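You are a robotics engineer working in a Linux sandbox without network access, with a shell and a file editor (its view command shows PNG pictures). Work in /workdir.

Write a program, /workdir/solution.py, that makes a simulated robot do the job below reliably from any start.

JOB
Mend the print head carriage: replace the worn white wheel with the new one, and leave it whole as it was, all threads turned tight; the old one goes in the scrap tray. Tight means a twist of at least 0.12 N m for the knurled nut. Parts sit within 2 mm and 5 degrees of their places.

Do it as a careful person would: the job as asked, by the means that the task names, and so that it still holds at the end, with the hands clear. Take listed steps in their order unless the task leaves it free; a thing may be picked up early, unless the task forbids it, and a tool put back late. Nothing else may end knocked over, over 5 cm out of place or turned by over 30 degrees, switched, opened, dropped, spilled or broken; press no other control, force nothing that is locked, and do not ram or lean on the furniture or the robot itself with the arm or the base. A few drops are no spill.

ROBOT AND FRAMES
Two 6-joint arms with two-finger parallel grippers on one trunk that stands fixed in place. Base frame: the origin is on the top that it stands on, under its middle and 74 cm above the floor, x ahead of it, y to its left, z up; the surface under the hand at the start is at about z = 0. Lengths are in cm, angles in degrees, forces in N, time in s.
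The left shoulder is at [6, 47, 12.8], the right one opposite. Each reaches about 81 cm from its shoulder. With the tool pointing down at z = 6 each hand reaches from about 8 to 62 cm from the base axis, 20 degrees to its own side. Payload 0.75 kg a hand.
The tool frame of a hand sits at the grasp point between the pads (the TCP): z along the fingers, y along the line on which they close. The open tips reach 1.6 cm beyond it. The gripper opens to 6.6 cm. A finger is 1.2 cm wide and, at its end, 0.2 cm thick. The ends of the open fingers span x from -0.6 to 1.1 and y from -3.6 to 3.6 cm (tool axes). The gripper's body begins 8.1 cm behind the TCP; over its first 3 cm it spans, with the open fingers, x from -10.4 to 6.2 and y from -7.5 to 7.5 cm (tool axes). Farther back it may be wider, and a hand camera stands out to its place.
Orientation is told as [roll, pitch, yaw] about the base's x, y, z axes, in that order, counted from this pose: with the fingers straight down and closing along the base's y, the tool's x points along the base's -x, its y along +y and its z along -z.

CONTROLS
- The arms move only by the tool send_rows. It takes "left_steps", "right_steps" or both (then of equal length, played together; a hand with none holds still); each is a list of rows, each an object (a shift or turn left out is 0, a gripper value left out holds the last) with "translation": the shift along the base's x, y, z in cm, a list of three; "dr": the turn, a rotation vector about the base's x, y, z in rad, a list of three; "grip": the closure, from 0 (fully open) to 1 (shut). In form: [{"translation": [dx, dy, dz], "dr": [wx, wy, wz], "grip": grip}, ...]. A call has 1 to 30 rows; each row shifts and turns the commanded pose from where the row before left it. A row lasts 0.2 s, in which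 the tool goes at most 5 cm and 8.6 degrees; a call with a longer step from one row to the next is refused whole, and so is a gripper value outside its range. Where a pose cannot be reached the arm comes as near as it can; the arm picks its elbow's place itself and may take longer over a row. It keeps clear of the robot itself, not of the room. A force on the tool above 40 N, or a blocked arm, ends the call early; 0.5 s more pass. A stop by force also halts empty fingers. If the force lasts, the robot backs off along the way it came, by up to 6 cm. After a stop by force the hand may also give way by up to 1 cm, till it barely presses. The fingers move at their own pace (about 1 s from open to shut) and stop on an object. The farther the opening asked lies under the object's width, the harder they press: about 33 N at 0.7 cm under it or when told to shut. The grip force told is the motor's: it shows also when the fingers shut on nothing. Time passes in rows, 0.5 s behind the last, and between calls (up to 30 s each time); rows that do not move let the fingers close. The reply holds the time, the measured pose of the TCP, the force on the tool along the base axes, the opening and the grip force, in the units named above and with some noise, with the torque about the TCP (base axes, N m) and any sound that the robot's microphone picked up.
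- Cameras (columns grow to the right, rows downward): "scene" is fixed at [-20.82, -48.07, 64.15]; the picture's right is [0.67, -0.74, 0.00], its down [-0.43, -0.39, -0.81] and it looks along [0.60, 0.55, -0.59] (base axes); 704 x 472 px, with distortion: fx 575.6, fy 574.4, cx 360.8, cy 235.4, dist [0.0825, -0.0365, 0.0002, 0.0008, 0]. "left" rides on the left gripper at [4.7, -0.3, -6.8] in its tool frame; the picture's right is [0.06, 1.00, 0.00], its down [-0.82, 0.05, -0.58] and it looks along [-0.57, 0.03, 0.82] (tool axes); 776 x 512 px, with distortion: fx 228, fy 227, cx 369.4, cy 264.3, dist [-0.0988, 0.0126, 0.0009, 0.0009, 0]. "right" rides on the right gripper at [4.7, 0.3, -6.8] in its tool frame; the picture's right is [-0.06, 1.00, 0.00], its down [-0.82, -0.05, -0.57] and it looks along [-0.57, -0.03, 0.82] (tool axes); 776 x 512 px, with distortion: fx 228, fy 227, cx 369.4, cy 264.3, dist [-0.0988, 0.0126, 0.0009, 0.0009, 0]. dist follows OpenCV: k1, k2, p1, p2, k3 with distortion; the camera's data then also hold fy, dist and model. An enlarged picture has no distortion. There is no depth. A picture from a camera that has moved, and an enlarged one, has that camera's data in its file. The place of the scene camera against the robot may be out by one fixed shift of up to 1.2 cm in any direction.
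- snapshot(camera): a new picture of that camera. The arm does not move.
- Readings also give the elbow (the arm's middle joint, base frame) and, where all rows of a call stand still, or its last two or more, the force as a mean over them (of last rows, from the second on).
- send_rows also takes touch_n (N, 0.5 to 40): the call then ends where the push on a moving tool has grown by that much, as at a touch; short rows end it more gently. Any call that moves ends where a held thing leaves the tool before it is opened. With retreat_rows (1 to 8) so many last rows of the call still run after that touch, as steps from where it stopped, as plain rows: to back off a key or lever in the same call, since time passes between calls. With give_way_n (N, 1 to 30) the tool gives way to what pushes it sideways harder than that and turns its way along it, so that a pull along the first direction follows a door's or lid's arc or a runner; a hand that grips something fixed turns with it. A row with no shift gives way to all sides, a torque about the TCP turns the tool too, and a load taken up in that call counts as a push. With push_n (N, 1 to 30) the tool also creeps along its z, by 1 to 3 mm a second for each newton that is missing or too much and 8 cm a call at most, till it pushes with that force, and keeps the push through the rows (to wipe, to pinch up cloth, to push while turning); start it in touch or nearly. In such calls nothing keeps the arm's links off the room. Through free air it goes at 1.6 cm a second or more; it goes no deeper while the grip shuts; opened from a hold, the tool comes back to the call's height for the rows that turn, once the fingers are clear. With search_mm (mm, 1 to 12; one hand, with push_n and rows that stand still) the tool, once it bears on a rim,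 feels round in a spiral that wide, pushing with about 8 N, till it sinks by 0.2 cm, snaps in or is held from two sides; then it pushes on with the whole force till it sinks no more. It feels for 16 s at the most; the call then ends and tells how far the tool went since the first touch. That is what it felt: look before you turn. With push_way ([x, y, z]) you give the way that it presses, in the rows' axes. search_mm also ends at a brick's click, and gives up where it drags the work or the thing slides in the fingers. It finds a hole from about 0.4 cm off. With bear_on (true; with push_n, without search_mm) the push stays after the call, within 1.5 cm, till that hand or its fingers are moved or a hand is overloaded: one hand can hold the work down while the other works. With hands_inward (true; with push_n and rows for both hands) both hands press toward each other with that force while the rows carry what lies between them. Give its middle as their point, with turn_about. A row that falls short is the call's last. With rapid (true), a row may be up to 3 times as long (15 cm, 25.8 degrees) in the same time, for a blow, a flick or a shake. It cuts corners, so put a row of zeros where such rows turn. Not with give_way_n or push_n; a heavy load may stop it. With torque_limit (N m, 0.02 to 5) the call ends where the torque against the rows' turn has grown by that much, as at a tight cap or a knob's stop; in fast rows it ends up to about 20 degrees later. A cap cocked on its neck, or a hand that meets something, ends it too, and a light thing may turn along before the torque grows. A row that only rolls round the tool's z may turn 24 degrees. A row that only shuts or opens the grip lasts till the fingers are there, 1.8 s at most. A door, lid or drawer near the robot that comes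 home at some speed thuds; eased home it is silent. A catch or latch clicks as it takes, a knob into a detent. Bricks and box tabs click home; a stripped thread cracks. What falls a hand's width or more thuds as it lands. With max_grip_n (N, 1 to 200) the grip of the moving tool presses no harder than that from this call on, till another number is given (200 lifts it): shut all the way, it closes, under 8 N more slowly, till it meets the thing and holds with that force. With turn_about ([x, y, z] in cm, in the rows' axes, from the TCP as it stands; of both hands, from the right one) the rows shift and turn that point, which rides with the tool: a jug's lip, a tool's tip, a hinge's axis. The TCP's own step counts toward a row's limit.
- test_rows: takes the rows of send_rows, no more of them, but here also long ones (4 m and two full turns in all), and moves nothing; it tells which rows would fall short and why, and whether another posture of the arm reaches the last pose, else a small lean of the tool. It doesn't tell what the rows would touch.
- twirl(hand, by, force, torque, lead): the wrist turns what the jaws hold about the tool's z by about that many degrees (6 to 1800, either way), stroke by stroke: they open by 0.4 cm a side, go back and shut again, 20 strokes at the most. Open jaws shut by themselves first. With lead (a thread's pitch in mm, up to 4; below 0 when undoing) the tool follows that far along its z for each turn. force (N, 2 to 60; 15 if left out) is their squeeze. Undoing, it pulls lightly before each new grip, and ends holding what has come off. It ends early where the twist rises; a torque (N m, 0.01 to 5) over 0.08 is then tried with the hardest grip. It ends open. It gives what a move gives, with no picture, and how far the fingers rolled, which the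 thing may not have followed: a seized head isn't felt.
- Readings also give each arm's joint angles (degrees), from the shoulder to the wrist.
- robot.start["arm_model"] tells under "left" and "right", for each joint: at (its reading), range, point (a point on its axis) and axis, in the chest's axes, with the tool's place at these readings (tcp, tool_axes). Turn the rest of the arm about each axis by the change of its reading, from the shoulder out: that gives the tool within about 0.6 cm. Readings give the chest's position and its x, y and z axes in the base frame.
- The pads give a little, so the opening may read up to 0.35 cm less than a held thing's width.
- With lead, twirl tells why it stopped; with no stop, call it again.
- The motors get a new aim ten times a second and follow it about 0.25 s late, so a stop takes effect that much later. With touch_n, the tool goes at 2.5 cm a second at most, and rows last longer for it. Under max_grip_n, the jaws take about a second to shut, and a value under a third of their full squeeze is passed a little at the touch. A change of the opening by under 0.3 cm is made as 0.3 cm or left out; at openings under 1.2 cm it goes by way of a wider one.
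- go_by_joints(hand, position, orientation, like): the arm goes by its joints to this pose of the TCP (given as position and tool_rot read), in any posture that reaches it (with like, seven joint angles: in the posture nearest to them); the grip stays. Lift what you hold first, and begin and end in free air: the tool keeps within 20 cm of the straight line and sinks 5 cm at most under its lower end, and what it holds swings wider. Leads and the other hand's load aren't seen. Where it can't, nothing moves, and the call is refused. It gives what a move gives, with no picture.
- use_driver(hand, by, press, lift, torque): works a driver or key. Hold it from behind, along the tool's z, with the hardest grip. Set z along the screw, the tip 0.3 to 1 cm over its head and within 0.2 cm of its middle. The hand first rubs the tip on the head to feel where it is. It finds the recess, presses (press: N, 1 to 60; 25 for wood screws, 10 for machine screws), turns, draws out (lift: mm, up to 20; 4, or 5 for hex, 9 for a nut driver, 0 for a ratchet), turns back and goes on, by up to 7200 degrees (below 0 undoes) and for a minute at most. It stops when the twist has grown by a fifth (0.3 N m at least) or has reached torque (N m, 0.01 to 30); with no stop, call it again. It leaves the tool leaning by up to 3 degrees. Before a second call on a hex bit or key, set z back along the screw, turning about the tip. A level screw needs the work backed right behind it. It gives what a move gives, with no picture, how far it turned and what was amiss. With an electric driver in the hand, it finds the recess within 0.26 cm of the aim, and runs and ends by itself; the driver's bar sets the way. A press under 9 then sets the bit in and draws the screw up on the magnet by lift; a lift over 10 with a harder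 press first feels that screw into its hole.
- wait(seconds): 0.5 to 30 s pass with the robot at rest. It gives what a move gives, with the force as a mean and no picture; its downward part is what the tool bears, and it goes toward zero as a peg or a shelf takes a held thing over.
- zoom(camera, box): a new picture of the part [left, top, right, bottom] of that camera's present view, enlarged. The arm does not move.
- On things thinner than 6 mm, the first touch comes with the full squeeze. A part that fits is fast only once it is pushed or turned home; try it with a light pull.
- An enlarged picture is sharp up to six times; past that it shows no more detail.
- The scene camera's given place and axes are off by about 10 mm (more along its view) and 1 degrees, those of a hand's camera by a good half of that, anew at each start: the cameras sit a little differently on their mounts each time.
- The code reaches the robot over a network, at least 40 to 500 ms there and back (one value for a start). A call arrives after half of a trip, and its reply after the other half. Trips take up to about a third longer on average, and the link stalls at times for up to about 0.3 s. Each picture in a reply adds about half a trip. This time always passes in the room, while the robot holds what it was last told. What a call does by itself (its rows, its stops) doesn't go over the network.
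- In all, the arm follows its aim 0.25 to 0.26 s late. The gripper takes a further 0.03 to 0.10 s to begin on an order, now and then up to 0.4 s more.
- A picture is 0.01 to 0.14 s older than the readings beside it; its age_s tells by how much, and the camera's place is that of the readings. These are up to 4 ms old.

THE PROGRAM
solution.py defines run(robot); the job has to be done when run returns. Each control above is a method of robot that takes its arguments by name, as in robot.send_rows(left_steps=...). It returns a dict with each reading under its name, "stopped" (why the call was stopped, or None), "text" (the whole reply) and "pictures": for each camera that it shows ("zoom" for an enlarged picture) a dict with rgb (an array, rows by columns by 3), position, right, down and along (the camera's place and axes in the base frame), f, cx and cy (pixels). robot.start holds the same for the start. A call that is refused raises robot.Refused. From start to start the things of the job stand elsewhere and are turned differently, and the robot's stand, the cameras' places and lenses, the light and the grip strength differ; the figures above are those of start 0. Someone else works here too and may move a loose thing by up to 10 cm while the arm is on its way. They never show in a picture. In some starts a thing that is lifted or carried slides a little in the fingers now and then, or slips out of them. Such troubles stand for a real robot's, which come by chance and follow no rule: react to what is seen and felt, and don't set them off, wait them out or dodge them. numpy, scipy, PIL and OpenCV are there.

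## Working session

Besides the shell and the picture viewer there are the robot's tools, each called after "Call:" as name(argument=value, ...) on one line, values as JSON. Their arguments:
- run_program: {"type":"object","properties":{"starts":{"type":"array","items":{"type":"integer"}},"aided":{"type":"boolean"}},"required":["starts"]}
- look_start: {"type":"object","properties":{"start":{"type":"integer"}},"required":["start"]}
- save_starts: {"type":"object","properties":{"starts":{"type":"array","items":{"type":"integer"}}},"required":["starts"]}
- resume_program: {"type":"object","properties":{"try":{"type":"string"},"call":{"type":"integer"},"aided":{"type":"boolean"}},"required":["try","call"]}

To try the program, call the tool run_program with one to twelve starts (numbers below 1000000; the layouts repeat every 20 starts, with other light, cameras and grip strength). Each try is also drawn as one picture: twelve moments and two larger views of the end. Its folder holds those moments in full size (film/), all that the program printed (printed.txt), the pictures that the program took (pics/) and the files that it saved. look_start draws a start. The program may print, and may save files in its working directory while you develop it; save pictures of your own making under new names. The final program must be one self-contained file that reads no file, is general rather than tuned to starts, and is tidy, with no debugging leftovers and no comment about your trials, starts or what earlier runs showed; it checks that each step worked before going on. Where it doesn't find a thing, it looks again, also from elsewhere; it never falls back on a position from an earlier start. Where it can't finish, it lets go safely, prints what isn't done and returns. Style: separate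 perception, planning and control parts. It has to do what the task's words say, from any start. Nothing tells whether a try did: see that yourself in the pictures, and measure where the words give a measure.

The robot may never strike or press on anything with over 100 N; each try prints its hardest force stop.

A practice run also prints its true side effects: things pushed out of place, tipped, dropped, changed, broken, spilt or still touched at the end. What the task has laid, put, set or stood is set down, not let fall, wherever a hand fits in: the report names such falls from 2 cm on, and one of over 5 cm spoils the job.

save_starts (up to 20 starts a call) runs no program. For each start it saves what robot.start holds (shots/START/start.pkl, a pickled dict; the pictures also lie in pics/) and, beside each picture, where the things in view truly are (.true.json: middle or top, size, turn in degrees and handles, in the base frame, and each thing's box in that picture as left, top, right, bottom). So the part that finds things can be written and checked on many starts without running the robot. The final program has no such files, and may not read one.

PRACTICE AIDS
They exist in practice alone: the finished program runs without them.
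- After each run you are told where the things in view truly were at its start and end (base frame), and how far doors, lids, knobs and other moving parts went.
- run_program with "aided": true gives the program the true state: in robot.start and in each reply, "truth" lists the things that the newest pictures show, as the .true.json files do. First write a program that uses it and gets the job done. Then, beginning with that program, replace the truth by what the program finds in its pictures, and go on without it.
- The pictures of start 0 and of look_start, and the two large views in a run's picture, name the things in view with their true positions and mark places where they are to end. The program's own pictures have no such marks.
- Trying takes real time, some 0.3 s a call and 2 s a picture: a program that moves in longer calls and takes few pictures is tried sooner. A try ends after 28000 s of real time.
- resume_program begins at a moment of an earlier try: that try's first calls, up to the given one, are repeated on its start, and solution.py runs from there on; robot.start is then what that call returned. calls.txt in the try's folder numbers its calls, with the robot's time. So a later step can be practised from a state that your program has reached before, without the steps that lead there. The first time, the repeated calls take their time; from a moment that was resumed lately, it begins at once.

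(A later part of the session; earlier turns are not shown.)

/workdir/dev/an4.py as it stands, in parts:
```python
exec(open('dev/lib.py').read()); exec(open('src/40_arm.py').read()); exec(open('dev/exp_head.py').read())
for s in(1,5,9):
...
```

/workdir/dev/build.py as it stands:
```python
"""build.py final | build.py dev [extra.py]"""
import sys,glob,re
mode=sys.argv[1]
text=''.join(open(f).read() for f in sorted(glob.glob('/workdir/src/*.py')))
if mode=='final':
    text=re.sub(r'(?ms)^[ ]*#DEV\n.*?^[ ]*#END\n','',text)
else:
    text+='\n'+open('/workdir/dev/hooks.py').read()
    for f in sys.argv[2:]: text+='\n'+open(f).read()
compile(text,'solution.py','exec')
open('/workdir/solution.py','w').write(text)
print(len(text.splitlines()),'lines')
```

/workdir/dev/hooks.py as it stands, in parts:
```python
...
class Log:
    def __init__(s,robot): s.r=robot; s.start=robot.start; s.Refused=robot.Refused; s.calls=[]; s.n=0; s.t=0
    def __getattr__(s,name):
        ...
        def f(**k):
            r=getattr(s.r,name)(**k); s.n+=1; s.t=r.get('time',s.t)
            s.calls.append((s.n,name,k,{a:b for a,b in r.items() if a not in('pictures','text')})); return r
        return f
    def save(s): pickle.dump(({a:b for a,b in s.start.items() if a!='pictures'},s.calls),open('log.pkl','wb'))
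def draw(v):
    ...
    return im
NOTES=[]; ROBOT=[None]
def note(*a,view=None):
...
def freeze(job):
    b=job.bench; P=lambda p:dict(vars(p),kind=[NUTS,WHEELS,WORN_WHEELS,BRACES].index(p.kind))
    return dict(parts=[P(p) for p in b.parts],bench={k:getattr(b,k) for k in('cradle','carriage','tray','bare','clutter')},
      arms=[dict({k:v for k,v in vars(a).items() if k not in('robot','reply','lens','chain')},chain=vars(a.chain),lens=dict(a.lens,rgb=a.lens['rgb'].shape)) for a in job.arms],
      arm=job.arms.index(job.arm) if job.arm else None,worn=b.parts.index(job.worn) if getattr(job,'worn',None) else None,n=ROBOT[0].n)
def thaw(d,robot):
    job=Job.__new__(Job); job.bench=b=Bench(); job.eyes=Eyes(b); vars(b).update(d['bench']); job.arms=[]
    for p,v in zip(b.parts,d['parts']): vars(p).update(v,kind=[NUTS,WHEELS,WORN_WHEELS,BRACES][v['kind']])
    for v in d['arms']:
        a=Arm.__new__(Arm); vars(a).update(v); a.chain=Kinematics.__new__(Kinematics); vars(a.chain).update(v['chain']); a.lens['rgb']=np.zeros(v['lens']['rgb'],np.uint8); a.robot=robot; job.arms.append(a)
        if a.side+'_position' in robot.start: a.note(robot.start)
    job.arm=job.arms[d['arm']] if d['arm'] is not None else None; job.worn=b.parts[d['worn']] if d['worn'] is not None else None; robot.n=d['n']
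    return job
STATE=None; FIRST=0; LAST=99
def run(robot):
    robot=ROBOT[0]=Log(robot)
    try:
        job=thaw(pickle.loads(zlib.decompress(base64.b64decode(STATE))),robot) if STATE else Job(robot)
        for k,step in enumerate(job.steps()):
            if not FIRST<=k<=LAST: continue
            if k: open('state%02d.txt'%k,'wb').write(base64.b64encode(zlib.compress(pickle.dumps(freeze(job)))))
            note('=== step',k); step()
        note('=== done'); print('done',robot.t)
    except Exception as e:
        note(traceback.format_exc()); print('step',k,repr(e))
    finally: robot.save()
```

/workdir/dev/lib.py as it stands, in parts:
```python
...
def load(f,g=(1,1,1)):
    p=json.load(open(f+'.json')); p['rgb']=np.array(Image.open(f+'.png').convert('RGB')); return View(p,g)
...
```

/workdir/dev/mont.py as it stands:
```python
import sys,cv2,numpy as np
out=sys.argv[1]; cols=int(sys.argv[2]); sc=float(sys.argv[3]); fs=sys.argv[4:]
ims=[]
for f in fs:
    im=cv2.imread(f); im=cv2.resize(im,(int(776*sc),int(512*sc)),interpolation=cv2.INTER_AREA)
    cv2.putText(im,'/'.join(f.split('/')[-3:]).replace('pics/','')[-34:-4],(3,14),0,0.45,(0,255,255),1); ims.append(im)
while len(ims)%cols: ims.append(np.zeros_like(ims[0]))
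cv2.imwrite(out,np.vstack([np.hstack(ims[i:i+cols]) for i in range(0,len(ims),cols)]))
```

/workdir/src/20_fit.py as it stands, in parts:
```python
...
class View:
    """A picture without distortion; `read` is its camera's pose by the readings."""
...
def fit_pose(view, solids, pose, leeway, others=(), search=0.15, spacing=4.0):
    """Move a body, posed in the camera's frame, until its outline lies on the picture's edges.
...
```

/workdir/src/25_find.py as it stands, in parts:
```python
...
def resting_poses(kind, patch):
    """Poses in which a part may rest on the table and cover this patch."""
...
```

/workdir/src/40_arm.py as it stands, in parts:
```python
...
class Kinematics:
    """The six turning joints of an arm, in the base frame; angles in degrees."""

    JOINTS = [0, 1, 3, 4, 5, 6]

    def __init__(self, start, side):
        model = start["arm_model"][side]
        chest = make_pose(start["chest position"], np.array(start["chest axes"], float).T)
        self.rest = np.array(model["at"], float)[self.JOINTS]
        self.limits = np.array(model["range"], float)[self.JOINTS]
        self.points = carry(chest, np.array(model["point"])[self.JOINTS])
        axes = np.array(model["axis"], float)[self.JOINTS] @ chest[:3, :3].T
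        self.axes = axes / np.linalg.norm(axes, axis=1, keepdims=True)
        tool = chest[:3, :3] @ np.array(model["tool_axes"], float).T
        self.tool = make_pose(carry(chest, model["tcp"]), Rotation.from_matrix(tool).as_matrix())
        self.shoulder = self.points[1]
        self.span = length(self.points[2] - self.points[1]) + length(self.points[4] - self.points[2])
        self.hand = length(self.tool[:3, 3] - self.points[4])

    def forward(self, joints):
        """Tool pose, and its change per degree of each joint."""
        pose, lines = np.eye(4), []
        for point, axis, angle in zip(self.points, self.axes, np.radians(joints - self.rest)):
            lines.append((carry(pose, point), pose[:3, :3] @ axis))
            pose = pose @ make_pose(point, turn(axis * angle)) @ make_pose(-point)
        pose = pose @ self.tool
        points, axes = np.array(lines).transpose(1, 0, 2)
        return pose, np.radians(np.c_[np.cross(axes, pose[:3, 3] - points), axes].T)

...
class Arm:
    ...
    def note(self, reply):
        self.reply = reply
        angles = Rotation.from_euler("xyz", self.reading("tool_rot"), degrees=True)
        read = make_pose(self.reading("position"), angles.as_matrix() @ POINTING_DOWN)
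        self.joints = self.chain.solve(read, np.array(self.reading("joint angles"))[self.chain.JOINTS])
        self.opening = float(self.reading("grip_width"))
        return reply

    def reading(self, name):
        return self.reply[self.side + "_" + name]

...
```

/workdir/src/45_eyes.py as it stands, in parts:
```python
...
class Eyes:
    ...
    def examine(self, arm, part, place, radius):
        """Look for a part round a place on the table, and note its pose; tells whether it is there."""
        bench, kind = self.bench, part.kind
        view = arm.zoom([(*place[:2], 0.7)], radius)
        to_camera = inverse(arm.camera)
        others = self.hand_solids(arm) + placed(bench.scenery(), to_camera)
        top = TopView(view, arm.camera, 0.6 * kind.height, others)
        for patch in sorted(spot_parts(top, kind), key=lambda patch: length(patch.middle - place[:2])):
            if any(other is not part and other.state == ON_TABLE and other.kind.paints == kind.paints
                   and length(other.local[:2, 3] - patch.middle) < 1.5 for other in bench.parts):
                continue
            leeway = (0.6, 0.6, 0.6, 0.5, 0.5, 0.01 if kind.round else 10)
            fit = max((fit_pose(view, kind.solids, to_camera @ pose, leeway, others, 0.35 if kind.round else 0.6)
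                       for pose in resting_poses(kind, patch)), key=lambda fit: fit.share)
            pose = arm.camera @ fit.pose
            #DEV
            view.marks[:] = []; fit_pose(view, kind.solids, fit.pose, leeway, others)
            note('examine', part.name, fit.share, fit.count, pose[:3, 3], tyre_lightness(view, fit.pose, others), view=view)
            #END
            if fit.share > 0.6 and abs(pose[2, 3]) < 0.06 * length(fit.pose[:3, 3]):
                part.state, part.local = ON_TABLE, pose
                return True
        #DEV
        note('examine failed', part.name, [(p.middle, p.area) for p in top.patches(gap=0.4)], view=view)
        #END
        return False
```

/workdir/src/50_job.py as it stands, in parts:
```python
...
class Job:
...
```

View /workdir/view/a.png

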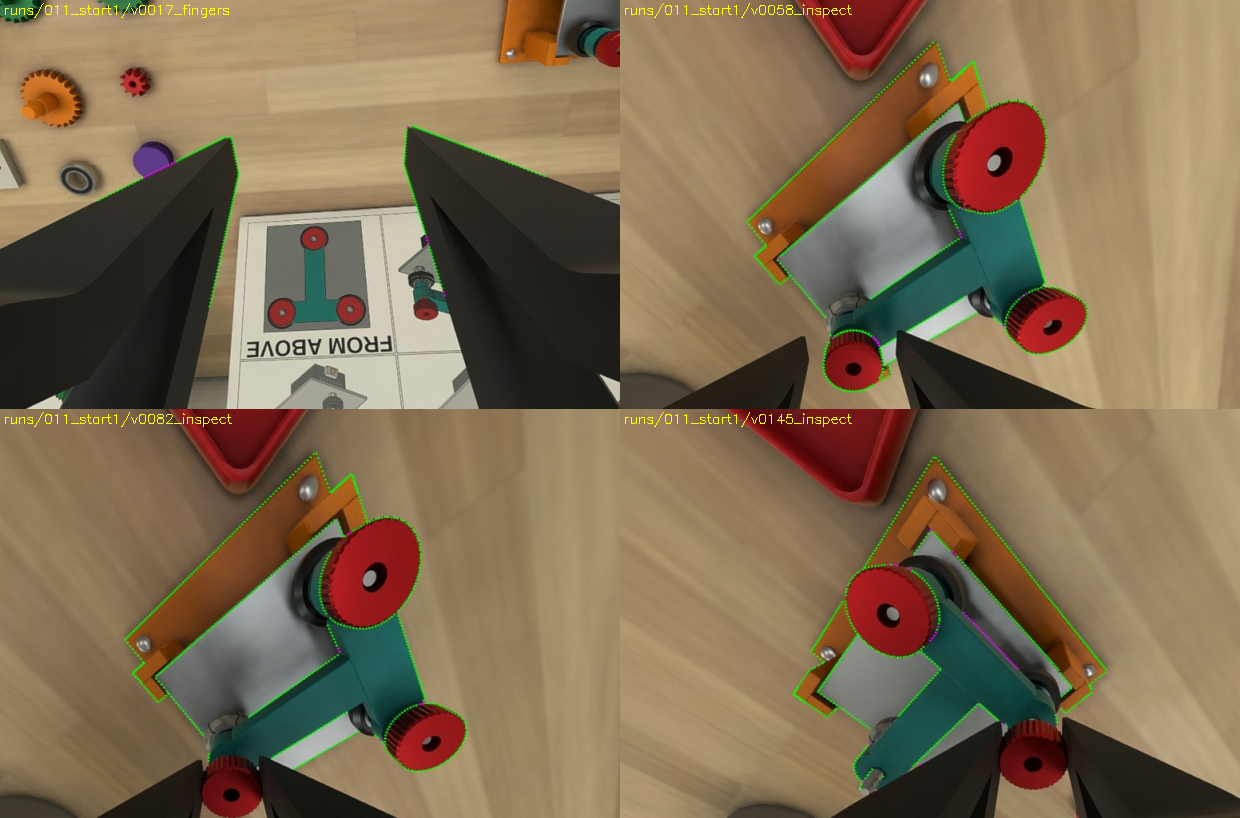

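```bash
cd /workdir && python3 - <<'E'
import pickle,numpy as np
np.set_printoptions(precision=3,suppress=True,linewidth=200)
for st,rng in ((1,(168,170)),(9,(184,186))):
  s,c=pickle.load(open('runs/011_start%d/log.pkl'%st,'rb'))
  for x in c[rng[0]:rng[1]]:
    r=x[3]
    print(x[0],{k:v for k,v in r.items() if not k.startswith(('right','chest','truth'))})
    for row in x[2]['left_steps'][:4]: print('   ',{k:np.array(v) for k,v in row.items()})
  print(s['arm_model']['left']); print(s['arm_model']['right'])
s,c=pickle.load(open('runs/011_start1/log.pkl','rb'))
for x in c[37:39]:
    r=x[3]
    print(x[0],{k:v for k,v in r.items() if not k.startswith(('left','chest','truth'))})
    for row in x[2]['right_steps'][:4]: print('   ',{k:np.array(v) for k,v in row.items()})
E
ls runs/011_start1/pics | head
```

```text
169 {'stopped': None, 'time': 293.8, 'left_position': [26.91, 2.75, 9.93], 'left_tool_rot': [1.6, 0.5, 101.0], 'left_ft_force': [5.4, -12.1, 0.3], 'left_mean force': [5.08, -12.3, -0.25], 'left_moment': [0.1, 0.02, 0.09], 'left_grip_width': 1.93, 'left_grasp_force': 33.3, 'left_joint angles': [64.0, 28.5, 0.0, 73.8, 1.7, 77.5, 164.6], 'left_elbow': [14.6, 29.41, 36.3], "left joints allow a turn about the tool's z of": [340.0, -10.0]}
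    {'grip': array(1.)}
170 {'stopped': 'stopped in row 15 (left hand): the held thing left the tool; the commanded pose is now the measured one', 'time': 297.9, 'left_position': [28.42, 3.16, 10.22], 'left_tool_rot': [0.9, 0.1, 167.0], 'left_ft_force': [0.0, -1.5, 0.6], 'left_moment': [0.1, -0.02, -0.1], 'left_grip_width': 0.0, 'left_grasp_force': 25.7, 'left_joint angles': [62.7, 28.7, 0.0, 73.1, 0.5, 77.5, -130.4], 'left_elbow': [15.01, 29.61, 36.3], "left joints allow a turn about the tool's z of": [40.0, -300.0], 'stopped in row 15 (left hand)': 'the held thing left the tool; the commanded pose is now the measured one'}
    {'translation': array([-0.139, -0.19 , -0.485]), 'dr': array([0.007, 0.007, 0.002])}
    {'translation': array([ 0.004,  0.001, -0.   ]), 'dr': array([-0.006, -0.013, -0.383])}
    {'translation': array([ 0.004, -0.001, -0.   ]), 'dr': array([-0.006, -0.013, -0.383])}
    {'translation': array([ 0.004, -0.002,  0.   ]), 'dr': array([-0.006, -0.013, -0.383])}
{'at': [51.94, 17.03, 0.01, 65.87, 0.04, 98.34, 51.58], 'range': [[-175.0, 175.0], [-104.0, 70.0], [0.0, 0.0], [2.0, 178.0], [-175.0, 175.0], [-105.0, 126.0], [-175.0, 175.0]], 'point': [[6.0, 47.0, -4.8], [6.0, 47.0, 0.0], [6.0, 47.0, 0.0], [14.93, 35.6, 26.94], [27.16, 19.97, 29.41], [33.28, 12.16, 30.65], [33.13, 12.33, 20.18]], 'axis': [[0.0, 0.0, -1.0], [0.7874, 0.6165, 0.0], [0.0, 0.0, 0.0], [0.7874, 0.6165, 0.0], [-0.6117, 0.7814, -0.1236], [0.7874, 0.6164, -0.0007], [0.0138, -0.0166, 0.9998]], 'slides': [False, False, False, False, False, False, False], 'tcp': [33.01, 12.49, 10.68], 'tool_axes': [[-0.9999, 0.0056, 0.0131], [0.0058, 0.9998, 0.0165], [-0.013, 0.0166, -0.9998]]}
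{'at': [49.94, 4.41, 0.0, 83.12, 0.01, 93.64, 49.59], 'range': [[-175.0, 175.0], [-104.0, 70.0], [0.0, 0.0], [2.0, 178.0], [-175.0, 175.0], [-105.0, 126.0], [-175.0, 175.0]], 'point': [[6.0, -47.0, -4.8], [6.0, -47.0, 0.0], [6.0, -47.0, 0.0], [11.3, -40.69, 29.46], [24.16, -25.4, 30.32], [30.59, -17.75, 30.75], [30.46, -17.91, 20.28]], 'axis': [[0.0, 0.0, 1.0], [-0.7654, 0.6436, 0.0], [0.0, 0.0, 0.0], [-0.7654, 0.6436, 0.0], [0.643, 0.7647, 0.0432], [-0.7654, 0.6436, 0.0002], [-0.0132, -0.0153, -0.9998]], 'slides': [False, False, False, False, False, False, False], 'tcp': [30.34, -18.06, 10.78], 'tool_axes': [[-0.9999, -0.0053, 0.0125], [-0.0055, 0.9999, -0.0153], [-0.0124, -0.0153, -0.9998]]}
185 {'stopped': None, 'time': 306.6, 'left_position': [27.17, 3.05, 10.45], 'left_tool_rot': [0.9, -0.6, 100.5], 'left_ft_force': [-3.5, 8.2, 0.8], 'left_mean force': [-3.2, 7.84, -0.27], 'left_moment': [-0.14, -0.02, 0.04], 'left_grip_width': 1.95, 'left_grasp_force': 32.8, 'left_joint angles': [64.0, 28.7, 0.0, 72.6, 0.7, 79.5, 164.3], 'left_elbow': [14.62, 29.4, 36.3], "left joints allow a turn about the tool's z of": [340.0, -10.0]}
    {'grip': array(1.)}
186 {'stopped': 'stopped in row 10 (left hand): the held thing left the tool; the commanded pose is now the measured one', 'time': 309.2, 'left_position': [27.97, 3.04, 11.06], 'left_tool_rot': [-0.4, 0.1, -88.8], 'left_ft_force': [1.8, -0.2, 0.0], 'left_moment': [-0.21, -0.13, 0.05], 'left_grip_width': 0.0, 'left_grasp_force': 25.6, 'left_joint angles': [63.3, 28.8, 0.0, 71.1, 0.3, 80.4, -25.6], 'left_elbow': [14.79, 29.38, 36.19], "left joints allow a turn about the tool's z of": [150.0, -200.0], 'stopped in row 10 (left hand)': 'the held thing left the tool; the commanded pose is now the measured one'}
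    {'translation': array([0.16 , 0.185, 0.342]), 'dr': array([-0.005, -0.002,  0.007])}
    {'translation': array([ 0.003, -0.001, -0.   ]), 'dr': array([-0.003, -0.005, -0.383])}
    {'translation': array([ 0.003, -0.002,  0.   ]), 'dr': array([-0.003, -0.005, -0.383])}
    {'translation': array([ 0.002, -0.003,  0.   ]), 'dr': array([-0.003, -0.005, -0.383])}
{'at': [51.67, 17.18, 0.01, 60.28, 0.09, 103.78, 51.41], 'range': [[-175.0, 175.0], [-104.0, 70.0], [0.0, 0.0], [2.0, 178.0], [-175.0, 175.0], [-105.0, 126.0], [-175.0, 175.0]], 'point': [[6.0, 47.0, -4.8], [6.0, 47.0, 0.0], [6.0, 47.0, 0.0], [15.02, 35.58, 26.91], [27.13, 20.27, 31.25], [33.18, 12.61, 33.42], [33.03, 12.78, 22.95]], 'axis': [[0.0, 0.0, -1.0], [0.7845, 0.6201, 0.0], [0.0, 0.0, 0.0], [0.7845, 0.6201, 0.0], [-0.6054, 0.7658, -0.2171], [0.7847, 0.6199, -0.0015], [0.0146, -0.0161, 0.9998]], 'slides': [False, False, False, False, False, False, False], 'tcp': [32.9, 12.93, 13.45], 'tool_axes': [[-0.9999, 0.0041, 0.0139], [0.0043, 0.9999, 0.0161], [-0.0138, 0.0161, -0.9998]]}
{'at': [52.14, 17.69, 0.0, 64.97, 0.04, 98.66, 51.68], 'range': [[-175.0, 175.0], [-104.0, 70.0], [0.0, 0.0], [2.0, 178.0], [-175.0, 175.0], [-105.0, 126.0], [-175.0, 175.0]], 'point': [[6.0, -47.0, -4.8], [6.0, -47.0, 0.0], [6.0, -47.0, 0.0], [15.08, -35.32, 26.77], [27.25, -19.66, 29.33], [33.34, -11.83, 30.6], [33.18, -12.01, 20.13]], 'axis': [[0.0, 0.0, 1.0], [-0.7896, 0.6137, 0.0], [0.0, 0.0, 0.0], [-0.7896, 0.6137, 0.0], [0.6086, 0.7831, 0.1277], [-0.7896, 0.6136, 0.0007], [-0.0147, -0.0178, -0.9997]], 'slides': [False, False, False, False, False, False, False], 'tcp': [33.05, -12.18, 10.64], 'tool_axes': [[-0.9999, -0.0072, 0.014], [-0.0075, 0.9998, -0.0177], [-0.0139, -0.0178, -0.9997]]}
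38 {'stopped': None, 'time': 44.5, 'right_position': [20.53, 1.51, 10.11], 'right_tool_rot': [4.1, 2.4, -89.1], 'right_ft_force': [-0.2, 1.1, -0.2], 'right_mean force': [0.2, 1.1, -1.43], 'right_moment': [0.11, -0.01, -0.02], 'right_grip_width': 1.98, 'right_grasp_force': 32.6, 'right_joint angles': [74.6, 29.6, 0.0, 71.8, -3.4, 75.1, 164.5], 'right_elbow': [11.3, -27.71, 35.91], "right joints allow a turn about the tool's z of": [10.0, -340.0]}
    {'grip': array(1.)}
39 {'stopped': None, 'time': 48.5, 'right_position': [20.54, 1.55, 10.18], 'right_tool_rot': [2.5, 4.3, -120.3], 'right_ft_force': [2.4, 8.8, 3.3], 'right_moment': [-0.09, -0.05, -0.09], 'right_grip_width': 1.98, 'right_grasp_force': 33.1, 'right_joint angles': [74.7, 29.6, 0.0, 71.7, -3.7, 75.2, -164.1], 'right_elbow': [11.3, -27.71, 35.91], "right joints allow a turn about the tool's z of": [340.0, -10.0]}
    {'translation': array([-0.181, -0.072, -0.751]), 'dr': array([-0.015,  0.004,  0.001])}
    {'translation': array([ 0.002, -0.001,  0.   ]), 'dr': array([-0.029, -0.024,  0.382])}
    {'translation': array([ 0.003, -0.   ,  0.   ]), 'dr': array([-0.029, -0.024,  0.382])}
    {'translation': array([0.003, 0.001, 0.   ]), 'dr': array([-0.029, -0.024,  0.382])}
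000_left.json
000_left.png
000_right.json
000_right.png
000_scene.json
000_scene.png
003_left.json
003_left.png
006_zoom.json
006_zoom.png
```

```bash
cd /workdir && python3 - <<'E'
p='src/40_arm.py'; s=open(p).read()
s=s.replace('''    """The six turning joints of an arm, in the base frame; angles in degrees."""
''','''    """The six turning joints of an arm, in the base frame. Angles are in degrees; the last one grows
    as the tool turns the way that tightens a nut."""
''')
s=s.replace('''        self.rest = np.array(model["at"], float)[self.JOINTS]
        self.limits = np.array(model["range"], float)[self.JOINTS]
''','''        self.signs = np.r_[np.ones(5), np.sign(np.dot(model["axis"][-1], model["tool_axes"][2]))]
        self.rest = self.angles(model["at"])
''')
s=s.replace('''        self.axes = axes / np.linalg.norm(axes, axis=1, keepdims=True)
''','''        self.axes = axes * (self.signs / np.linalg.norm(axes, axis=1))[:, None]
''')
s=s.replace('''    def forward(self, joints):''','''    def angles(self, readings):
        return np.array(readings, float)[self.JOINTS] * self.signs

    def forward(self, joints):''')
s=s.replace('''np.array(self.reading("joint angles"))[self.chain.JOINTS])''','''self.chain.angles(self.reading("joint angles")))''')
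open(p,'w').write(s)
E
python3 dev/mont.py view/a.png 2 0.8 runs/011_start5/v0091_examine.jpg runs/011_start40/v0088_examine.jpg runs/011_start1/v0093_examine.jpg runs/011_start9/v0096_examine.jpg; grep examine runs/011_start40/notes.txt
```

```text
88 135s examine nut 1 0.36 42 [21.75  4.12 -0.58] 0.44
88 135s examine failed nut 1 [(array([21.94,  4.03]), np.float64(4.5200000000000005))]
```

View /workdir/view/a.png

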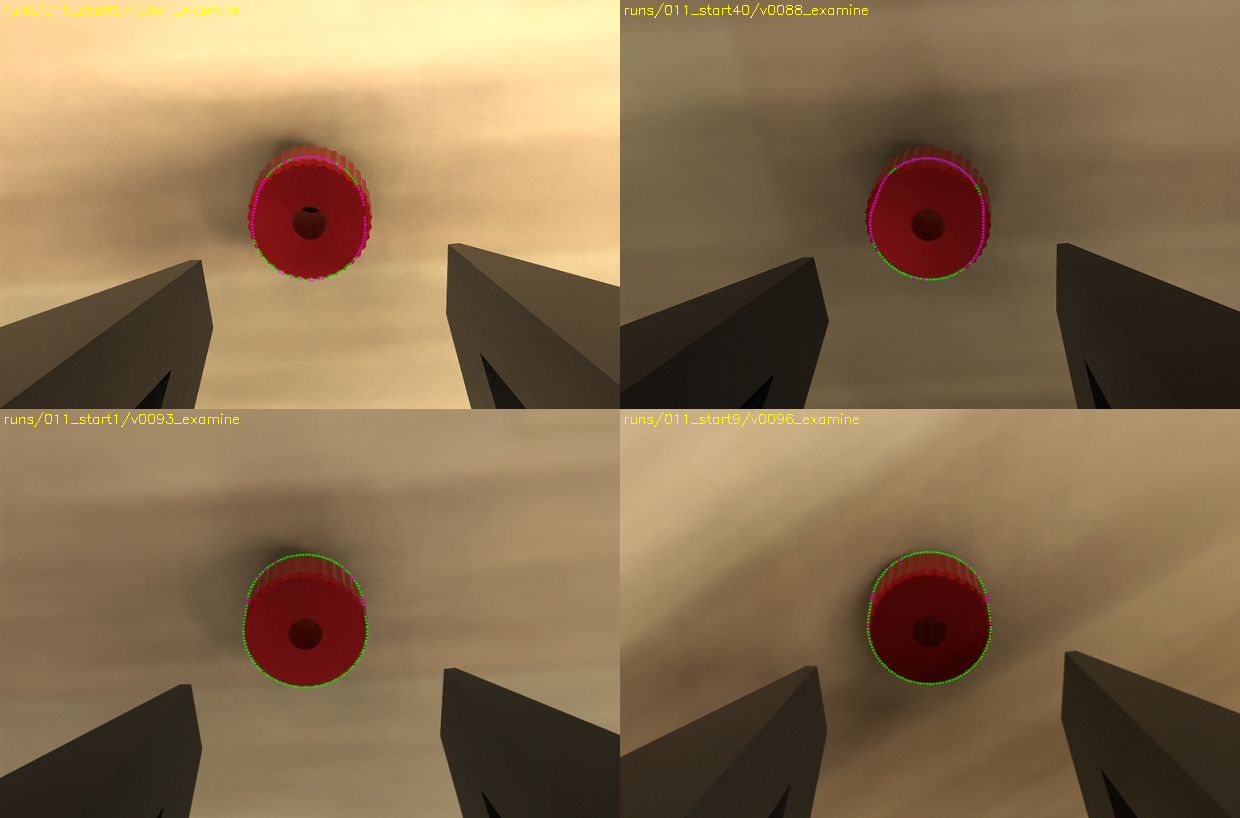

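```bash
cd /workdir && python3 - <<'E'
p='dev/hooks.py'; s=open(p).read()
s=s.replace('''            r=getattr(s.r,name)(**k); s.n+=1''','''            if name in('zoom','snapshot') and JOB[0] is not None: s.states[s.n+1]=freeze(JOB[0])
            r=getattr(s.r,name)(**k); s.n+=1''')
s=s.replace("s.calls=[]; s.n=0; s.t=0","s.calls=[]; s.n=0; s.t=0; s.states={}")
s=s.replace("open('log.pkl','wb'))","open('log.pkl','wb')); open('states.z','wb').write(zlib.compress(pickle.dumps(s.states)))")
s=s.replace("NOTES=[]; ROBOT=[None]","NOTES=[]; ROBOT=[None]; JOB=[None]")
s=s.replace("if STATE else Job(robot)\n","if STATE else Job(robot)\n        JOB[0]=job\n")
s=s.replace("[['x']]","")
open(p,'w').write(s)
p='src/45_eyes.py'; s=open(p).read()
s=s.replace('''            leeway = (0.6, 0.6, 0.6, 0.5, 0.5, 0.01 if kind.round else 10)
            fit = max((fit_pose(view, kind.solids, to_camera @ pose, leeway, others, 0.35 if kind.round else 0.6)
                       for pose in resting_poses(kind, patch)), key=lambda fit: fit.share)
''','''            leeway = (0.6, 0.6, 0.02, 0.1, 0.1, 0.01 if kind.round else 10)
            fit = max((fit_pose(view, kind.solids, to_camera @ pose, leeway, others, 0.35 if kind.round else 0.6)
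                       for pose in resting_poses(kind, patch)), key=lambda fit: fit.share)
            leeway = (0.3, 0.3, 0.4, 0.5, 0.5, 0.01 if kind.round else 3)
            fit = fit_pose(view, kind.solids, fit.pose, leeway, others, 0.1)
''')
open(p,'w').write(s)
E
cat dev/lib.py; cat runs/011_start1/pics/006_zoom.json; ls runs/011_start1/pics | tr '\n' ' '; python3 dev/build.py dev
```

```text
import json,sys,os,pickle,glob
from PIL import Image
for f in sorted(glob.glob('/workdir/src/*.py')): exec(compile(open(f).read(),f,'exec'))
np.set_printoptions(precision=3,suppress=True,linewidth=160)
def load(f,g=(1,1,1)):
    p=json.load(open(f+'.json')); p['rgb']=np.array(Image.open(f+'.png').convert('RGB')); return View(p,g)
def rpose(r,h): return make_pose(r[h+'_position'],Rotation.from_euler('xyz',r[h+'_tool_rot'],degrees=True).as_matrix()@POINTING_DOWN)
def draw(v):
    im=np.ascontiguousarray(v.rgb.astype(np.uint8)[:,:,::-1])
    for px,n,off,hit in v.marks:
        for p,h in zip(px,hit): cv2.circle(im,tuple(np.round(p*16).astype(int)),12,(0,255,0) if h else (255,0,255),-1,cv2.LINE_AA,4)
    return im
{"position": [20.03, 18.83, 36.1], "right": [-0.0586, 0.9982, -0.0063], "down": [0.8119, 0.0514, 0.5815], "along": [0.5808, 0.029, -0.8135], "f": 528.0, "cx": 388.8, "cy": 235.7, "age_s": 0.034}000_left.json 000_left.png 000_right.json 000_right.png 000_scene.json 000_scene.png 003_left.json 003_left.png 006_zoom.json 006_zoom.png 008_left.json 008_left.png 009_zoom.json 009_zoom.png 011_left.json 011_left.png 014_left.json 014_left.png 018_right.json 018_right.png 020_zoom.json 020_zoom.png 022_right.json 022_right.png 023_zoom.json 023_zoom.png 026_right.json 026_right.png 028_right.json 028_right.png 032_zoom.json 032_zoom.png 072_zoom.json 072_zoom.png 095_zoom.json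 095_zoom.png 103_zoom.json 103_zoom.png 107_zoom.json 107_zoom.png 116_zoom.json 116_zoom.png 121_zoom.json 121_zoom.png 151_zoom.json 151_zoom.png 168_zoom.json 168_zoom.png 177_zoom.json 177_zoom.png 180_zoom.json 180_zoom.png 188_zoom.json 188_zoom.png 195_zoom.json 195_zoom.png 233_zoom.json 233_zoom.png 258_zoom.json 258_zoom.png 268_zoom.json 268_zoom.png 278_zoom.json 278_zoom.png 287_zoom.json 287_zoom.png 1494 lines
```

Call:
run_program(starts=[5,40,1,9], aided=true)

```text
start 5: the program ran to its end; ended at 464 s after 315 calls; force stops 0; side effects: none; picture: runs/012_start5/film.png
truly, at the start (base frame, cm): wheel middle [32.5, -9.0, 0.5], turned -155.0 degrees; wheel middle [27.0, 2.6, 6.0], turned -90.0 degrees; wheel middle [27.0, -2.6, 6.0], turned -90.0 degrees; wheel brace middle [24.0, 0.0, 7.4], turned -90.0 degrees; knurled nut middle [21.0, 0.0, 9.1], turned -90.0 degrees; knurled nut middle [27.0, 2.6, 9.1], turned -90.0 degrees; knurled nut middle [27.0, -2.6, 9.1], turned -90.0 degrees; worn white wheel middle [21.0, 0.0, 6.0], turned -90.0 degrees; scrap top [25.4, 12.3, 0.4], turned 172.0 degrees; scrap tray middle [25.4, 12.3, 1.1], turned 172.0 degrees; carriage leaflet middle [52.0, 4.7, 13.3], turned -81.0 degrees; spare print head middle [24.0, 0.0, 5.3], turned -90.0 degrees; motor pinion middle [29.0, -37.0, 0.7], turned -90.0 degrees; belt pulley middle [36.5, -37.5, 0.7], turned -90.0 degrees; double gear middle [21.0, -36.0, 1.2], turned -90.0 degrees; output gear middle [30.0, -45.0, 2.0], turned -90.0 degrees
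truly, at the end (base frame, cm): wheel middle [32.5, -9.0, 0.5], turned -155.0 degrees; wheel middle [27.0, 2.6, 6.0], turned -90.0 degrees; wheel middle [27.0, -2.5, 6.0], turned -92.0 degrees; wheel brace middle [25.3, 24.7, 0.9], turned -90.0 degrees; knurled nut middle [22.1, -14.2, 0.7], turned -10.0 degrees; knurled nut middle [13.2, 13.2, 0.7], turned -19.0 degrees; knurled nut middle [15.0, -12.3, 0.7], turned -1.0 degrees; worn white wheel middle [25.8, 12.5, 0.9], turned -100.0 degrees; scrap top [25.5, 12.5, 0.4], turned 172.0 degrees; spare print head middle [24.0, 0.0, 5.3], turned -90.0 degrees; scrap tray middle [25.5, 12.5, 1.1], turned 172.0 degrees; carriage leaflet middle [52.0, 4.7, 13.3], turned -81.0 degrees; motor pinion middle [29.0, -37.0, 0.7], turned -90.0 degrees; belt pulley middle [36.5, -37.5, 0.7], turned -90.0 degrees; double gear middle [21.0, -36.0, 1.2], turned -90.0 degrees; output gear middle [30.0, -45.0, 2.0], turned -90.0 degrees
truly, parts that move: motor shaft turns from 0 (shut) to 360 (open) degrees: -0 at the start, -0 to -0 on the way, -0 at the end
step 7 Mishap('the new wheel is not where it was')

start 40: the program ran to its end; ended at 448 s after 277 calls; force stops 0; side effects: none; picture: runs/012_start40/film.png
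truly, at the start (base frame, cm): wheel middle [22.4, -24.5, 0.5], turned 137.0 degrees; wheel middle [27.0, -7.4, 6.0], turned -90.0 degrees; wheel middle [27.0, -12.6, 6.0], turned -90.0 degrees; wheel brace middle [24.0, -10.0, 7.4], turned -90.0 degrees; knurled nut middle [21.0, -10.0, 9.1], turned -90.0 degrees; knurled nut middle [27.0, -7.4, 9.1], turned -90.0 degrees; knurled nut middle [27.0, -12.6, 9.1], turned -90.0 degrees; worn white wheel middle [21.0, -10.0, 6.0], turned -90.0 degrees; scrap top [37.1, -7.6, 0.4], turned 36.0 degrees; spare print head middle [24.0, -10.0, 5.3], turned -90.0 degrees; motor pinion middle [29.0, -47.0, 0.7], turned -90.0 degrees; belt pulley middle [36.5, -47.5, 0.7], turned -90.0 degrees; double gear middle [21.0, -46.0, 1.2], turned -90.0 degrees; scrap tray middle [37.1, -7.6, 1.1], turned 36.0 degrees; output gear middle [30.0, -55.0, 2.0], turned -90.0 degrees; double gear middle [21.0, -55.0, 1.2], turned -90.0 degrees
truly, at the end (base frame, cm): wheel middle [22.4, -24.5, 0.5], turned 137.0 degrees; wheel middle [27.0, -7.4, 6.0], turned -89.0 degrees; wheel middle [27.0, -12.6, 6.0], turned -89.0 degrees; wheel brace middle [32.8, -24.0, 0.9], turned -90.0 degrees; knurled nut middle [21.6, 3.8, 0.7], turned 14.0 degrees; knurled nut middle [15.7, -22.3, 0.7], turned -16.0 degrees; knurled nut middle [15.5, 1.8, 0.7], turned 44.0 degrees; worn white wheel middle [37.2, -8.0, 0.9], turned -173.0 degrees; scrap top [37.1, -7.6, 0.4], turned 36.0 degrees; spare print head middle [24.0, -10.0, 5.3], turned -90.0 degrees; double gear middle [21.0, -46.0, 1.2], turned -90.0 degrees; scrap tray middle [37.1, -7.6, 1.1], turned 36.0 degrees; belt pulley middle [36.5, -47.5, 0.7], turned -90.0 degrees; double gear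 middle [21.0, -55.0, 1.2], turned -90.0 degrees; ball bearing middle [38.0, -55.5, 0.5], turned -90.0 degrees; carriage leaflet middle [56.8, 0.9, 13.3], turned -92.0 degrees
truly, parts that move: motor shaft turns from 0 (shut) to 360 (open) degrees: -0 at the start, -0 to -0 on the way, -0 at the end
step 7 Mishap('the new wheel is not where it was')

start 1: the program ran to its end; ended at 506 s after 300 calls; force stops 0; side effects: none; picture: runs/012_start1/film.png
truly, at the start (base frame, cm): wheel middle [12.6, -15.8, 0.5], turned 82.0 degrees; wheel middle [27.0, 2.6, 6.0], turned -90.0 degrees; wheel middle [27.0, -2.6, 6.0], turned -90.0 degrees; wheel brace middle [24.0, 0.0, 7.4], turned -90.0 degrees; knurled nut middle [21.0, 0.0, 9.1], turned -90.0 degrees; knurled nut middle [27.0, 2.6, 9.1], turned -90.0 degrees; knurled nut middle [27.0, -2.6, 9.1], turned -90.0 degrees; worn white wheel middle [21.0, 0.0, 6.0], turned -90.0 degrees; scrap top [31.0, 11.8, 0.4], turned 10.0 degrees; scrap tray middle [31.0, 11.8, 1.1], turned 10.0 degrees; spare print head middle [24.0, 0.0, 5.3], turned -90.0 degrees; carriage leaflet middle [53.0, -9.3, 13.3], turned -89.0 degrees; motor pinion middle [29.0, -37.0, 0.7], turned -90.0 degrees; double gear middle [21.0, -36.0, 1.2], turned -90.0 degrees; belt pulley middle [36.5, -37.5, 0.7], turned -90.0 degrees; output gear middle [30.0, -45.0, 2.0], turned -90.0 degrees
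truly, at the end (base frame, cm): wheel middle [12.6, -15.8, 0.5], turned 82.0 degrees; wheel middle [27.0, 2.6, 6.0], turned -89.0 degrees; wheel middle [27.0, -2.5, 6.0], turned -90.0 degrees; wheel brace middle [19.6, 23.5, 0.9], turned -91.0 degrees; knurled nut middle [22.3, -14.1, 0.7], turned -9.0 degrees; knurled nut middle [19.0, 14.0, 0.7], turned -33.0 degrees; knurled nut middle [30.2, -12.7, 0.7], turned 26.0 degrees; worn white wheel middle [31.1, 12.1, 0.9], turned -19.0 degrees; scrap top [31.0, 11.8, 0.4], turned 9.0 degrees; spare print head middle [24.0, 0.0, 5.3], turned -90.0 degrees; double gear middle [21.0, -36.0, 1.2], turned -90.0 degrees; motor pinion middle [29.0, -37.0, 0.7], turned -90.0 degrees; double gear middle [21.0, -45.0, 1.2], turned -90.0 degrees; belt pulley middle [36.5, -37.5, 0.7], turned -90.0 degrees; output gear middle [30.0, -45.0, 2.0], turned -90.0 degrees; scrap tray middle [31.0, 11.8, 1.1], turned 9.0 degrees
truly, parts that move: motor shaft turns from 0 (shut) to 360 (open) degrees: -0 at the start, -0 to -0 on the way, -0 at the end
step 7 Mishap('the new wheel is not where it was')

start 9: the program ran to its end; ended at 455 s after 268 calls; force stops 0; side effects: none; picture: runs/012_start9/film.png
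truly, at the start (base frame, cm): wheel middle [21.3, -15.1, 0.5], turned 164.0 degrees; wheel middle [27.0, 2.6, 6.0], turned -90.0 degrees; wheel middle [27.0, -2.6, 6.0], turned -90.0 degrees; wheel brace middle [24.0, 0.0, 7.4], turned -90.0 degrees; knurled nut middle [21.0, 0.0, 9.1], turned -90.0 degrees; knurled nut middle [27.0, 2.6, 9.1], turned -90.0 degrees; knurled nut middle [27.0, -2.6, 9.1], turned -90.0 degrees; worn white wheel middle [21.0, 0.0, 6.0], turned -90.0 degrees; scrap top [26.4, 12.4, 0.4], turned 173.0 degrees; spare print head middle [24.0, 0.0, 5.3], turned -90.0 degrees; scrap tray middle [26.4, 12.4, 1.1], turned 173.0 degrees; carriage leaflet middle [52.8, -0.9, 13.3], turned -93.0 degrees; motor pinion middle [29.0, -37.0, 0.7], turned -90.0 degrees; belt pulley middle [36.5, -37.5, 0.7], turned -90.0 degrees; double gear middle [21.0, -36.0, 1.2], turned -90.0 degrees; output gear middle [30.0, -45.0, 2.0], turned -90.0 degrees
truly, at the end (base frame, cm): wheel middle [21.3, -15.1, 0.5], turned 164.0 degrees; wheel middle [27.1, 2.6, 6.0], turned -92.0 degrees; wheel middle [27.0, -2.6, 6.0], turned -91.0 degrees; wheel brace middle [14.8, 21.6, 0.9], turned -89.0 degrees; knurled nut middle [14.3, -11.8, 0.7], turned -17.0 degrees; knurled nut middle [14.0, 11.7, 0.7], turned -44.0 degrees; knurled nut middle [28.3, -14.2, 0.7], turned 24.0 degrees; worn white wheel middle [21.0, 0.0, 6.0], turned -93.0 degrees; scrap top [26.4, 12.4, 0.4], turned 173.0 degrees; scrap tray middle [26.4, 12.4, 1.1], turned 173.0 degrees; spare print head middle [24.0, 0.0, 5.3], turned -90.0 degrees; double gear middle [21.0, -36.0, 1.2], turned -90.0 degrees; double gear middle [21.0, -45.0, 1.2], turned -90.0 degrees; motor pinion middle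 [29.0, -37.0, 0.7], turned -90.0 degrees; motor shaft middle [22.5, -56.4, 6.9], turned to -0.0 degrees (shut 0.0, open 360.0); output gear middle [30.0, -45.0, 2.0], turned -90.0 degrees
truly, parts that move: motor shaft turns from 0 (shut) to 360 (open) degrees: -0 at the start, -0 to -0 on the way, -0 at the end
step 4 Mishap('the brace does not stand where it was put')
```

```bash
cd /workdir; for s in 5 40; do sed -n '/=== step 4/,/Traceback/p' runs/012_start$s/notes.txt | cut -c1-200; done; grep examine runs/012_start1/notes.txt runs/012_start9/notes.txt | cut -c1-200
cat > dev/again.py <<'E'
"""Offline: job state and picture at a zoom/snapshot call of a run."""
import json,sys,os,pickle,glob,zlib
from PIL import Image
for f in sorted(glob.glob('/workdir/src/*.py')): exec(compile(open(f).read(),f,'exec'))
exec(open('/workdir/dev/hooks.py').read())
def note(*a,view=None):
    if not QUIET[0]: print(' '.join('%.2f'%x if isinstance(x,(float,np.floating)) else str(x) for x in a))
    if view is not None: LASTVIEW[0]=view
LASTVIEW=[None]; QUIET=[False]
class Fake:
    def __init__(s,pic): s.pic=pic; s.start={}; s.n=0; s.t=0
    def zoom(s,**k): return {'pictures':{'zoom':s.pic}}
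    def snapshot(s,camera): return {'pictures':{camera:s.pic}}
_C={}
def run_data(d):
    if d not in _C:
        calls=pickle.load(open(d+'/log.pkl','rb'))[1]; states=pickle.loads(zlib.decompress(open(d+'/states.z','rb').read()))
        z=[c[0] for c in calls if c[1]=='zoom']; zp=sorted(glob.glob(d+'/pics/*_zoom.png'),key=lambda f:int(os.path.basename(f).split('_')[0]))
        files=dict(zip(z,zp[len(zp)-len(z):]))
        for side in('left','right'):
            z=[c[0] for c in calls if c[1]=='snapshot' and c[2]['camera']==side]; zp=sorted(glob.glob(d+'/pics/*_%s.png'%side),key=lambda f:int(os.path.basename(f).split('_')[0]))
            files.update(zip(z,zp[len(zp)-len(z):]))
        _C[d]=({c[0]:c for c in calls},states,files)
    return _C[d]
def at(d,n):
    calls,states,files=run_data(d); f=files[n][:-4]
    p=json.load(open(f+'.json')); p['rgb']=np.array(Image.open(f+'.png').convert('RGB'))
    robot=ROBOT[0]=Fake(p); job=thaw(copy.deepcopy(states[n]),robot)
    side=calls[n][2]['camera']; arm=[a for a in job.arms if a.side==side][0]
    return job,arm,View(p,arm.gains)
def looks(d,word):
    return [int(l.split()[0]) for l in open(d+'/notes.txt') if word in l and l[0].isdigit()]
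E
python3 dev/mont.py view/a.png 2 0.8 $(for s in 5 40 1 9; do ls runs/012_start$s/v*_examine.jpg | tail -1; done)
```

```text
243 372s === step 4
247 382s inspect 1.00 0.96 inn [ 0.2  0.3 -0.1 -0.1  0.2 -0.1] car [-0.3 -0.  -0.1  0.2 -0.2 -0.4] up 0.03
247 382s seated the brace 0.98 240 [-0.01 -0.   -0.01] 0.01
258 394s shut the brace 1.48 33.40
261 395s inspect 0.99 0.95 inn [ 0.4  0.9  0.2 -0.2  0.2 -0. ] car [-0.4  0.2 -0.  -0.  -0.  -0.1] up -0.00
261 395s lifted [0.3 0.5 5.  0.2 0.1 0.1] <brace [24.0, 0.1, 7.9] y-90.0 t0>
270 403s inspect 0.99 0.99 inn [-0.  -1.1 -0.   0.2  0.2 -0. ] car [-0.4  0.4  0.  -0.  -0.   0. ] up 0.02
270 403s held the brace 0.82 279 [-0.3  0.1 -0.6 -0.2 -0.3 -0.2] [-0.29  0.01  2.24] 0.35
270 403s lay the brace [25.28 25.    2.24] 179.92 0.35 room 3.21
273 410s down [ 1.1 -1.3  0.4 -0.3 -0.3  0. ] <brace [25.3, 24.7, 0.9] y-90.0 t0>
277 414s examine the brace 0.96 220 [25.19 24.79  0.08] 0.58
277 414s === step 5
280 423s inspect 0.99 0.93 inn [-0.3  0.5 -0.4 -0.1 -0.1  0. ] car [-0.6  0.2  0.2  0.   0.  -0.1] up 0.06
280 423s lights [0.72 0.2  0.21]
280 423s === step 6
283 426s inspect 1.00 0.90 inn [-0.6 -0.2  0.   0.  -0.2 -0. ] car [-0.6  0.3  0.2  0.   0.  -0. ] up 0.08
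290 434s shut the worn wheel 2.28 33.10
293 436s inspect 1.00 0.68 inn [ 0.2  0.8  0.1 -0.1  0.   0.1] car [-0.8  0.3  0.  -0.   0.   0.1] up 0.01
293 436s lifted [0.1 0.9 1.8 0.1 0.1 0. ] <wheel [21.0, 0.1, 6.3] y-91.0 t0>
305 445s inspect 1.00 0.92 inn [-0.1  0.3  0.1 -0.2 -0.1  0. ] car [-0.6  0.2  0.  -0.   0.  -0.1] up 0.04
305 445s held the worn wheel 0.24 6 [ 0.5 -0.1  0.1  0.  -0.1  0. ] [ 0.   -0.01  1.72] 0.15
305 445s lay the worn wheel [25.47 12.32  2.11] -8.43 0.21 room 0.47
308 452s down [ 1.2 -0.2 -0.4 -0.3 -0.2 -0. ] <wheel [25.7, 12.1, 0.9] y-100.0 t1>
311 456s === step 7
315 463s examine the new wheel 0.46 57 [32.62 -8.75 -0.08] 0.23
315 463s examine failed the new wheel [(array([32.5 , -8.73]), np.float64(4.640000000000001))]
315 463s Traceback (most recent call last):
217 369s === step 4
220 373s inspect 0.99 0.86 inn [-0.4 -0.3 -0.2  0.1 -0.   0.1] car [ 0.3  0.3 -0.   0.1  0.2 -0.1] up 0.03
220 373s seated the brace 0.83 174 [ 0.01 -0.    0.01] 0.11
224 379s shut the brace 1.50 32.60
227 380s inspect 1.00 0.95 inn [-0.1  0.2 -0.3 -0.1 -0.1 -0. ] car [ 0.2  0.   0.1 -0.   0.1 -0.2] up 0.05
227 380s lifted [-0.6 -0.8  1.6 -0.1  0.1 -0. ] <brace [24.0, -10.0, 7.6] y-90.0 t0>
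236 388s inspect 0.99 1.00 inn [-0.2 -0.1  0.1  0.   0.1  0. ] car [-0.1 -0.4  0.1  0.   0.  -0. ] up 0.05
236 388s held the brace 0.78 216 [ 0.1 -0.1 -0.   0.   0.5 -0. ] [-0.37 -0.01  2.17] 0.42
236 388s lay the brace [ 33.38 -24.     2.17] 179.82 0.42 room 2.93
239 396s down [ 0.5  1.  -0.7  0.5 -0.2  0.1] <brace [32.8, -24.0, 0.9] y-90.0 t0>
243 399s examine the brace 0.80 207 [ 33.08 -23.84  -0.03] 0.49
243 399s === step 5
246 408s inspect 0.99 0.96 inn [-1.  -0.2  0.1  0.2 -0.3 -0. ] car [-0.2 -0.3  0.2 -0.   0.   0. ] up 0.08
246 408s lights [0.92 0.29 0.26]
246 408s === step 6
249 411s inspect 0.99 0.91 inn [-0.4 -0.4 -0.3  0.2 -0.4 -0. ] car [-0.3 -0.3  0.2 -0.1  0.  -0. ] up 0.08
254 419s shut the worn wheel 2.28 32.80
257 421s inspect 1.00 0.75 inn [-0.2  0.  -0.2  0.1 -0.2 -0. ] car [-0.1 -0.3  0.   0.   0.1 -0.1] up 0.05
257 421s lifted [-0.3  0.   2.5  0.  -0.  -0. ] <wheel [21.0, -10.1, 6.3] y-89.0 t0>
268 430s inspect 0.98 0.97 inn [-0.5 -0.3  0.1  0.1 -0.3 -0. ] car [-0.5 -0.2  0.1  0.   0.1 -0.1] up 0.07
268 430s held the worn wheel 0.44 8 [-0.1 -0.1 -0.5  0.   0.1  0. ] [-0.06 -0.01  1.7 ] 0.10
268 430s lay the worn wheel [37.58 -7.93  2.15] -83.97 0.15 room 1.11
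271 439s down [-0.1  0.6 -0.8  0.3  0.1 -0.2] <wheel [37.2, -8.0, 0.9] y-173.0 t0>
274 443s === step 7
277 448s examine the new wheel 0.41 53 [ 22.82 -24.35  -0.06] 0.28
277 448s examine failed the new wheel [(array([ 22.78, -24.29]), np.float64(4.800000000000001))]
277 448s Traceback (most recent call last):
runs/012_start1/notes.txt:91 146s examine nut 1 0.95 121 [ 20.94 -13.96   0.05] 0.45
runs/012_start1/notes.txt:167 278s examine nut 2 0.91 117 [ 28.94 -12.94   0.07] 0.47
runs/012_start1/notes.txt:233 407s examine nut 3 0.93 118 [18.98 14.31 -0.02] 0.58
runs/012_start1/notes.txt:265 451s examine the brace 0.67 172 [19.89 23.71  0.02] 0.56
runs/012_start1/notes.txt:300 505s examine the new wheel 0.31 40 [ 11.14 -15.18   0.04] 0.30
runs/012_start1/notes.txt:300 505s examine failed the new wheel [(array([ 11.23, -15.13]), np.float64(4.960000000000001))]
runs/012_start9/notes.txt:97 151s examine nut 1 0.91 115 [ 14.   -11.03  -0.  ] 0.45
runs/012_start9/notes.txt:162 269s examine nut 2 0.89 113 [ 27.98 -13.89  -0.03] 0.34
runs/012_start9/notes.txt:236 410s examine nut 3 0.85 108 [14.07 11.97  0.04] 0.43
runs/012_start9/notes.txt:268 454s examine failed the brace [(array([15.79, 22.07]), np.float64(31.880000000000006)), (array([13.9 , 11.98]), np.float64(6.240000000000001)), (array([21.34, 14.78]), np
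```

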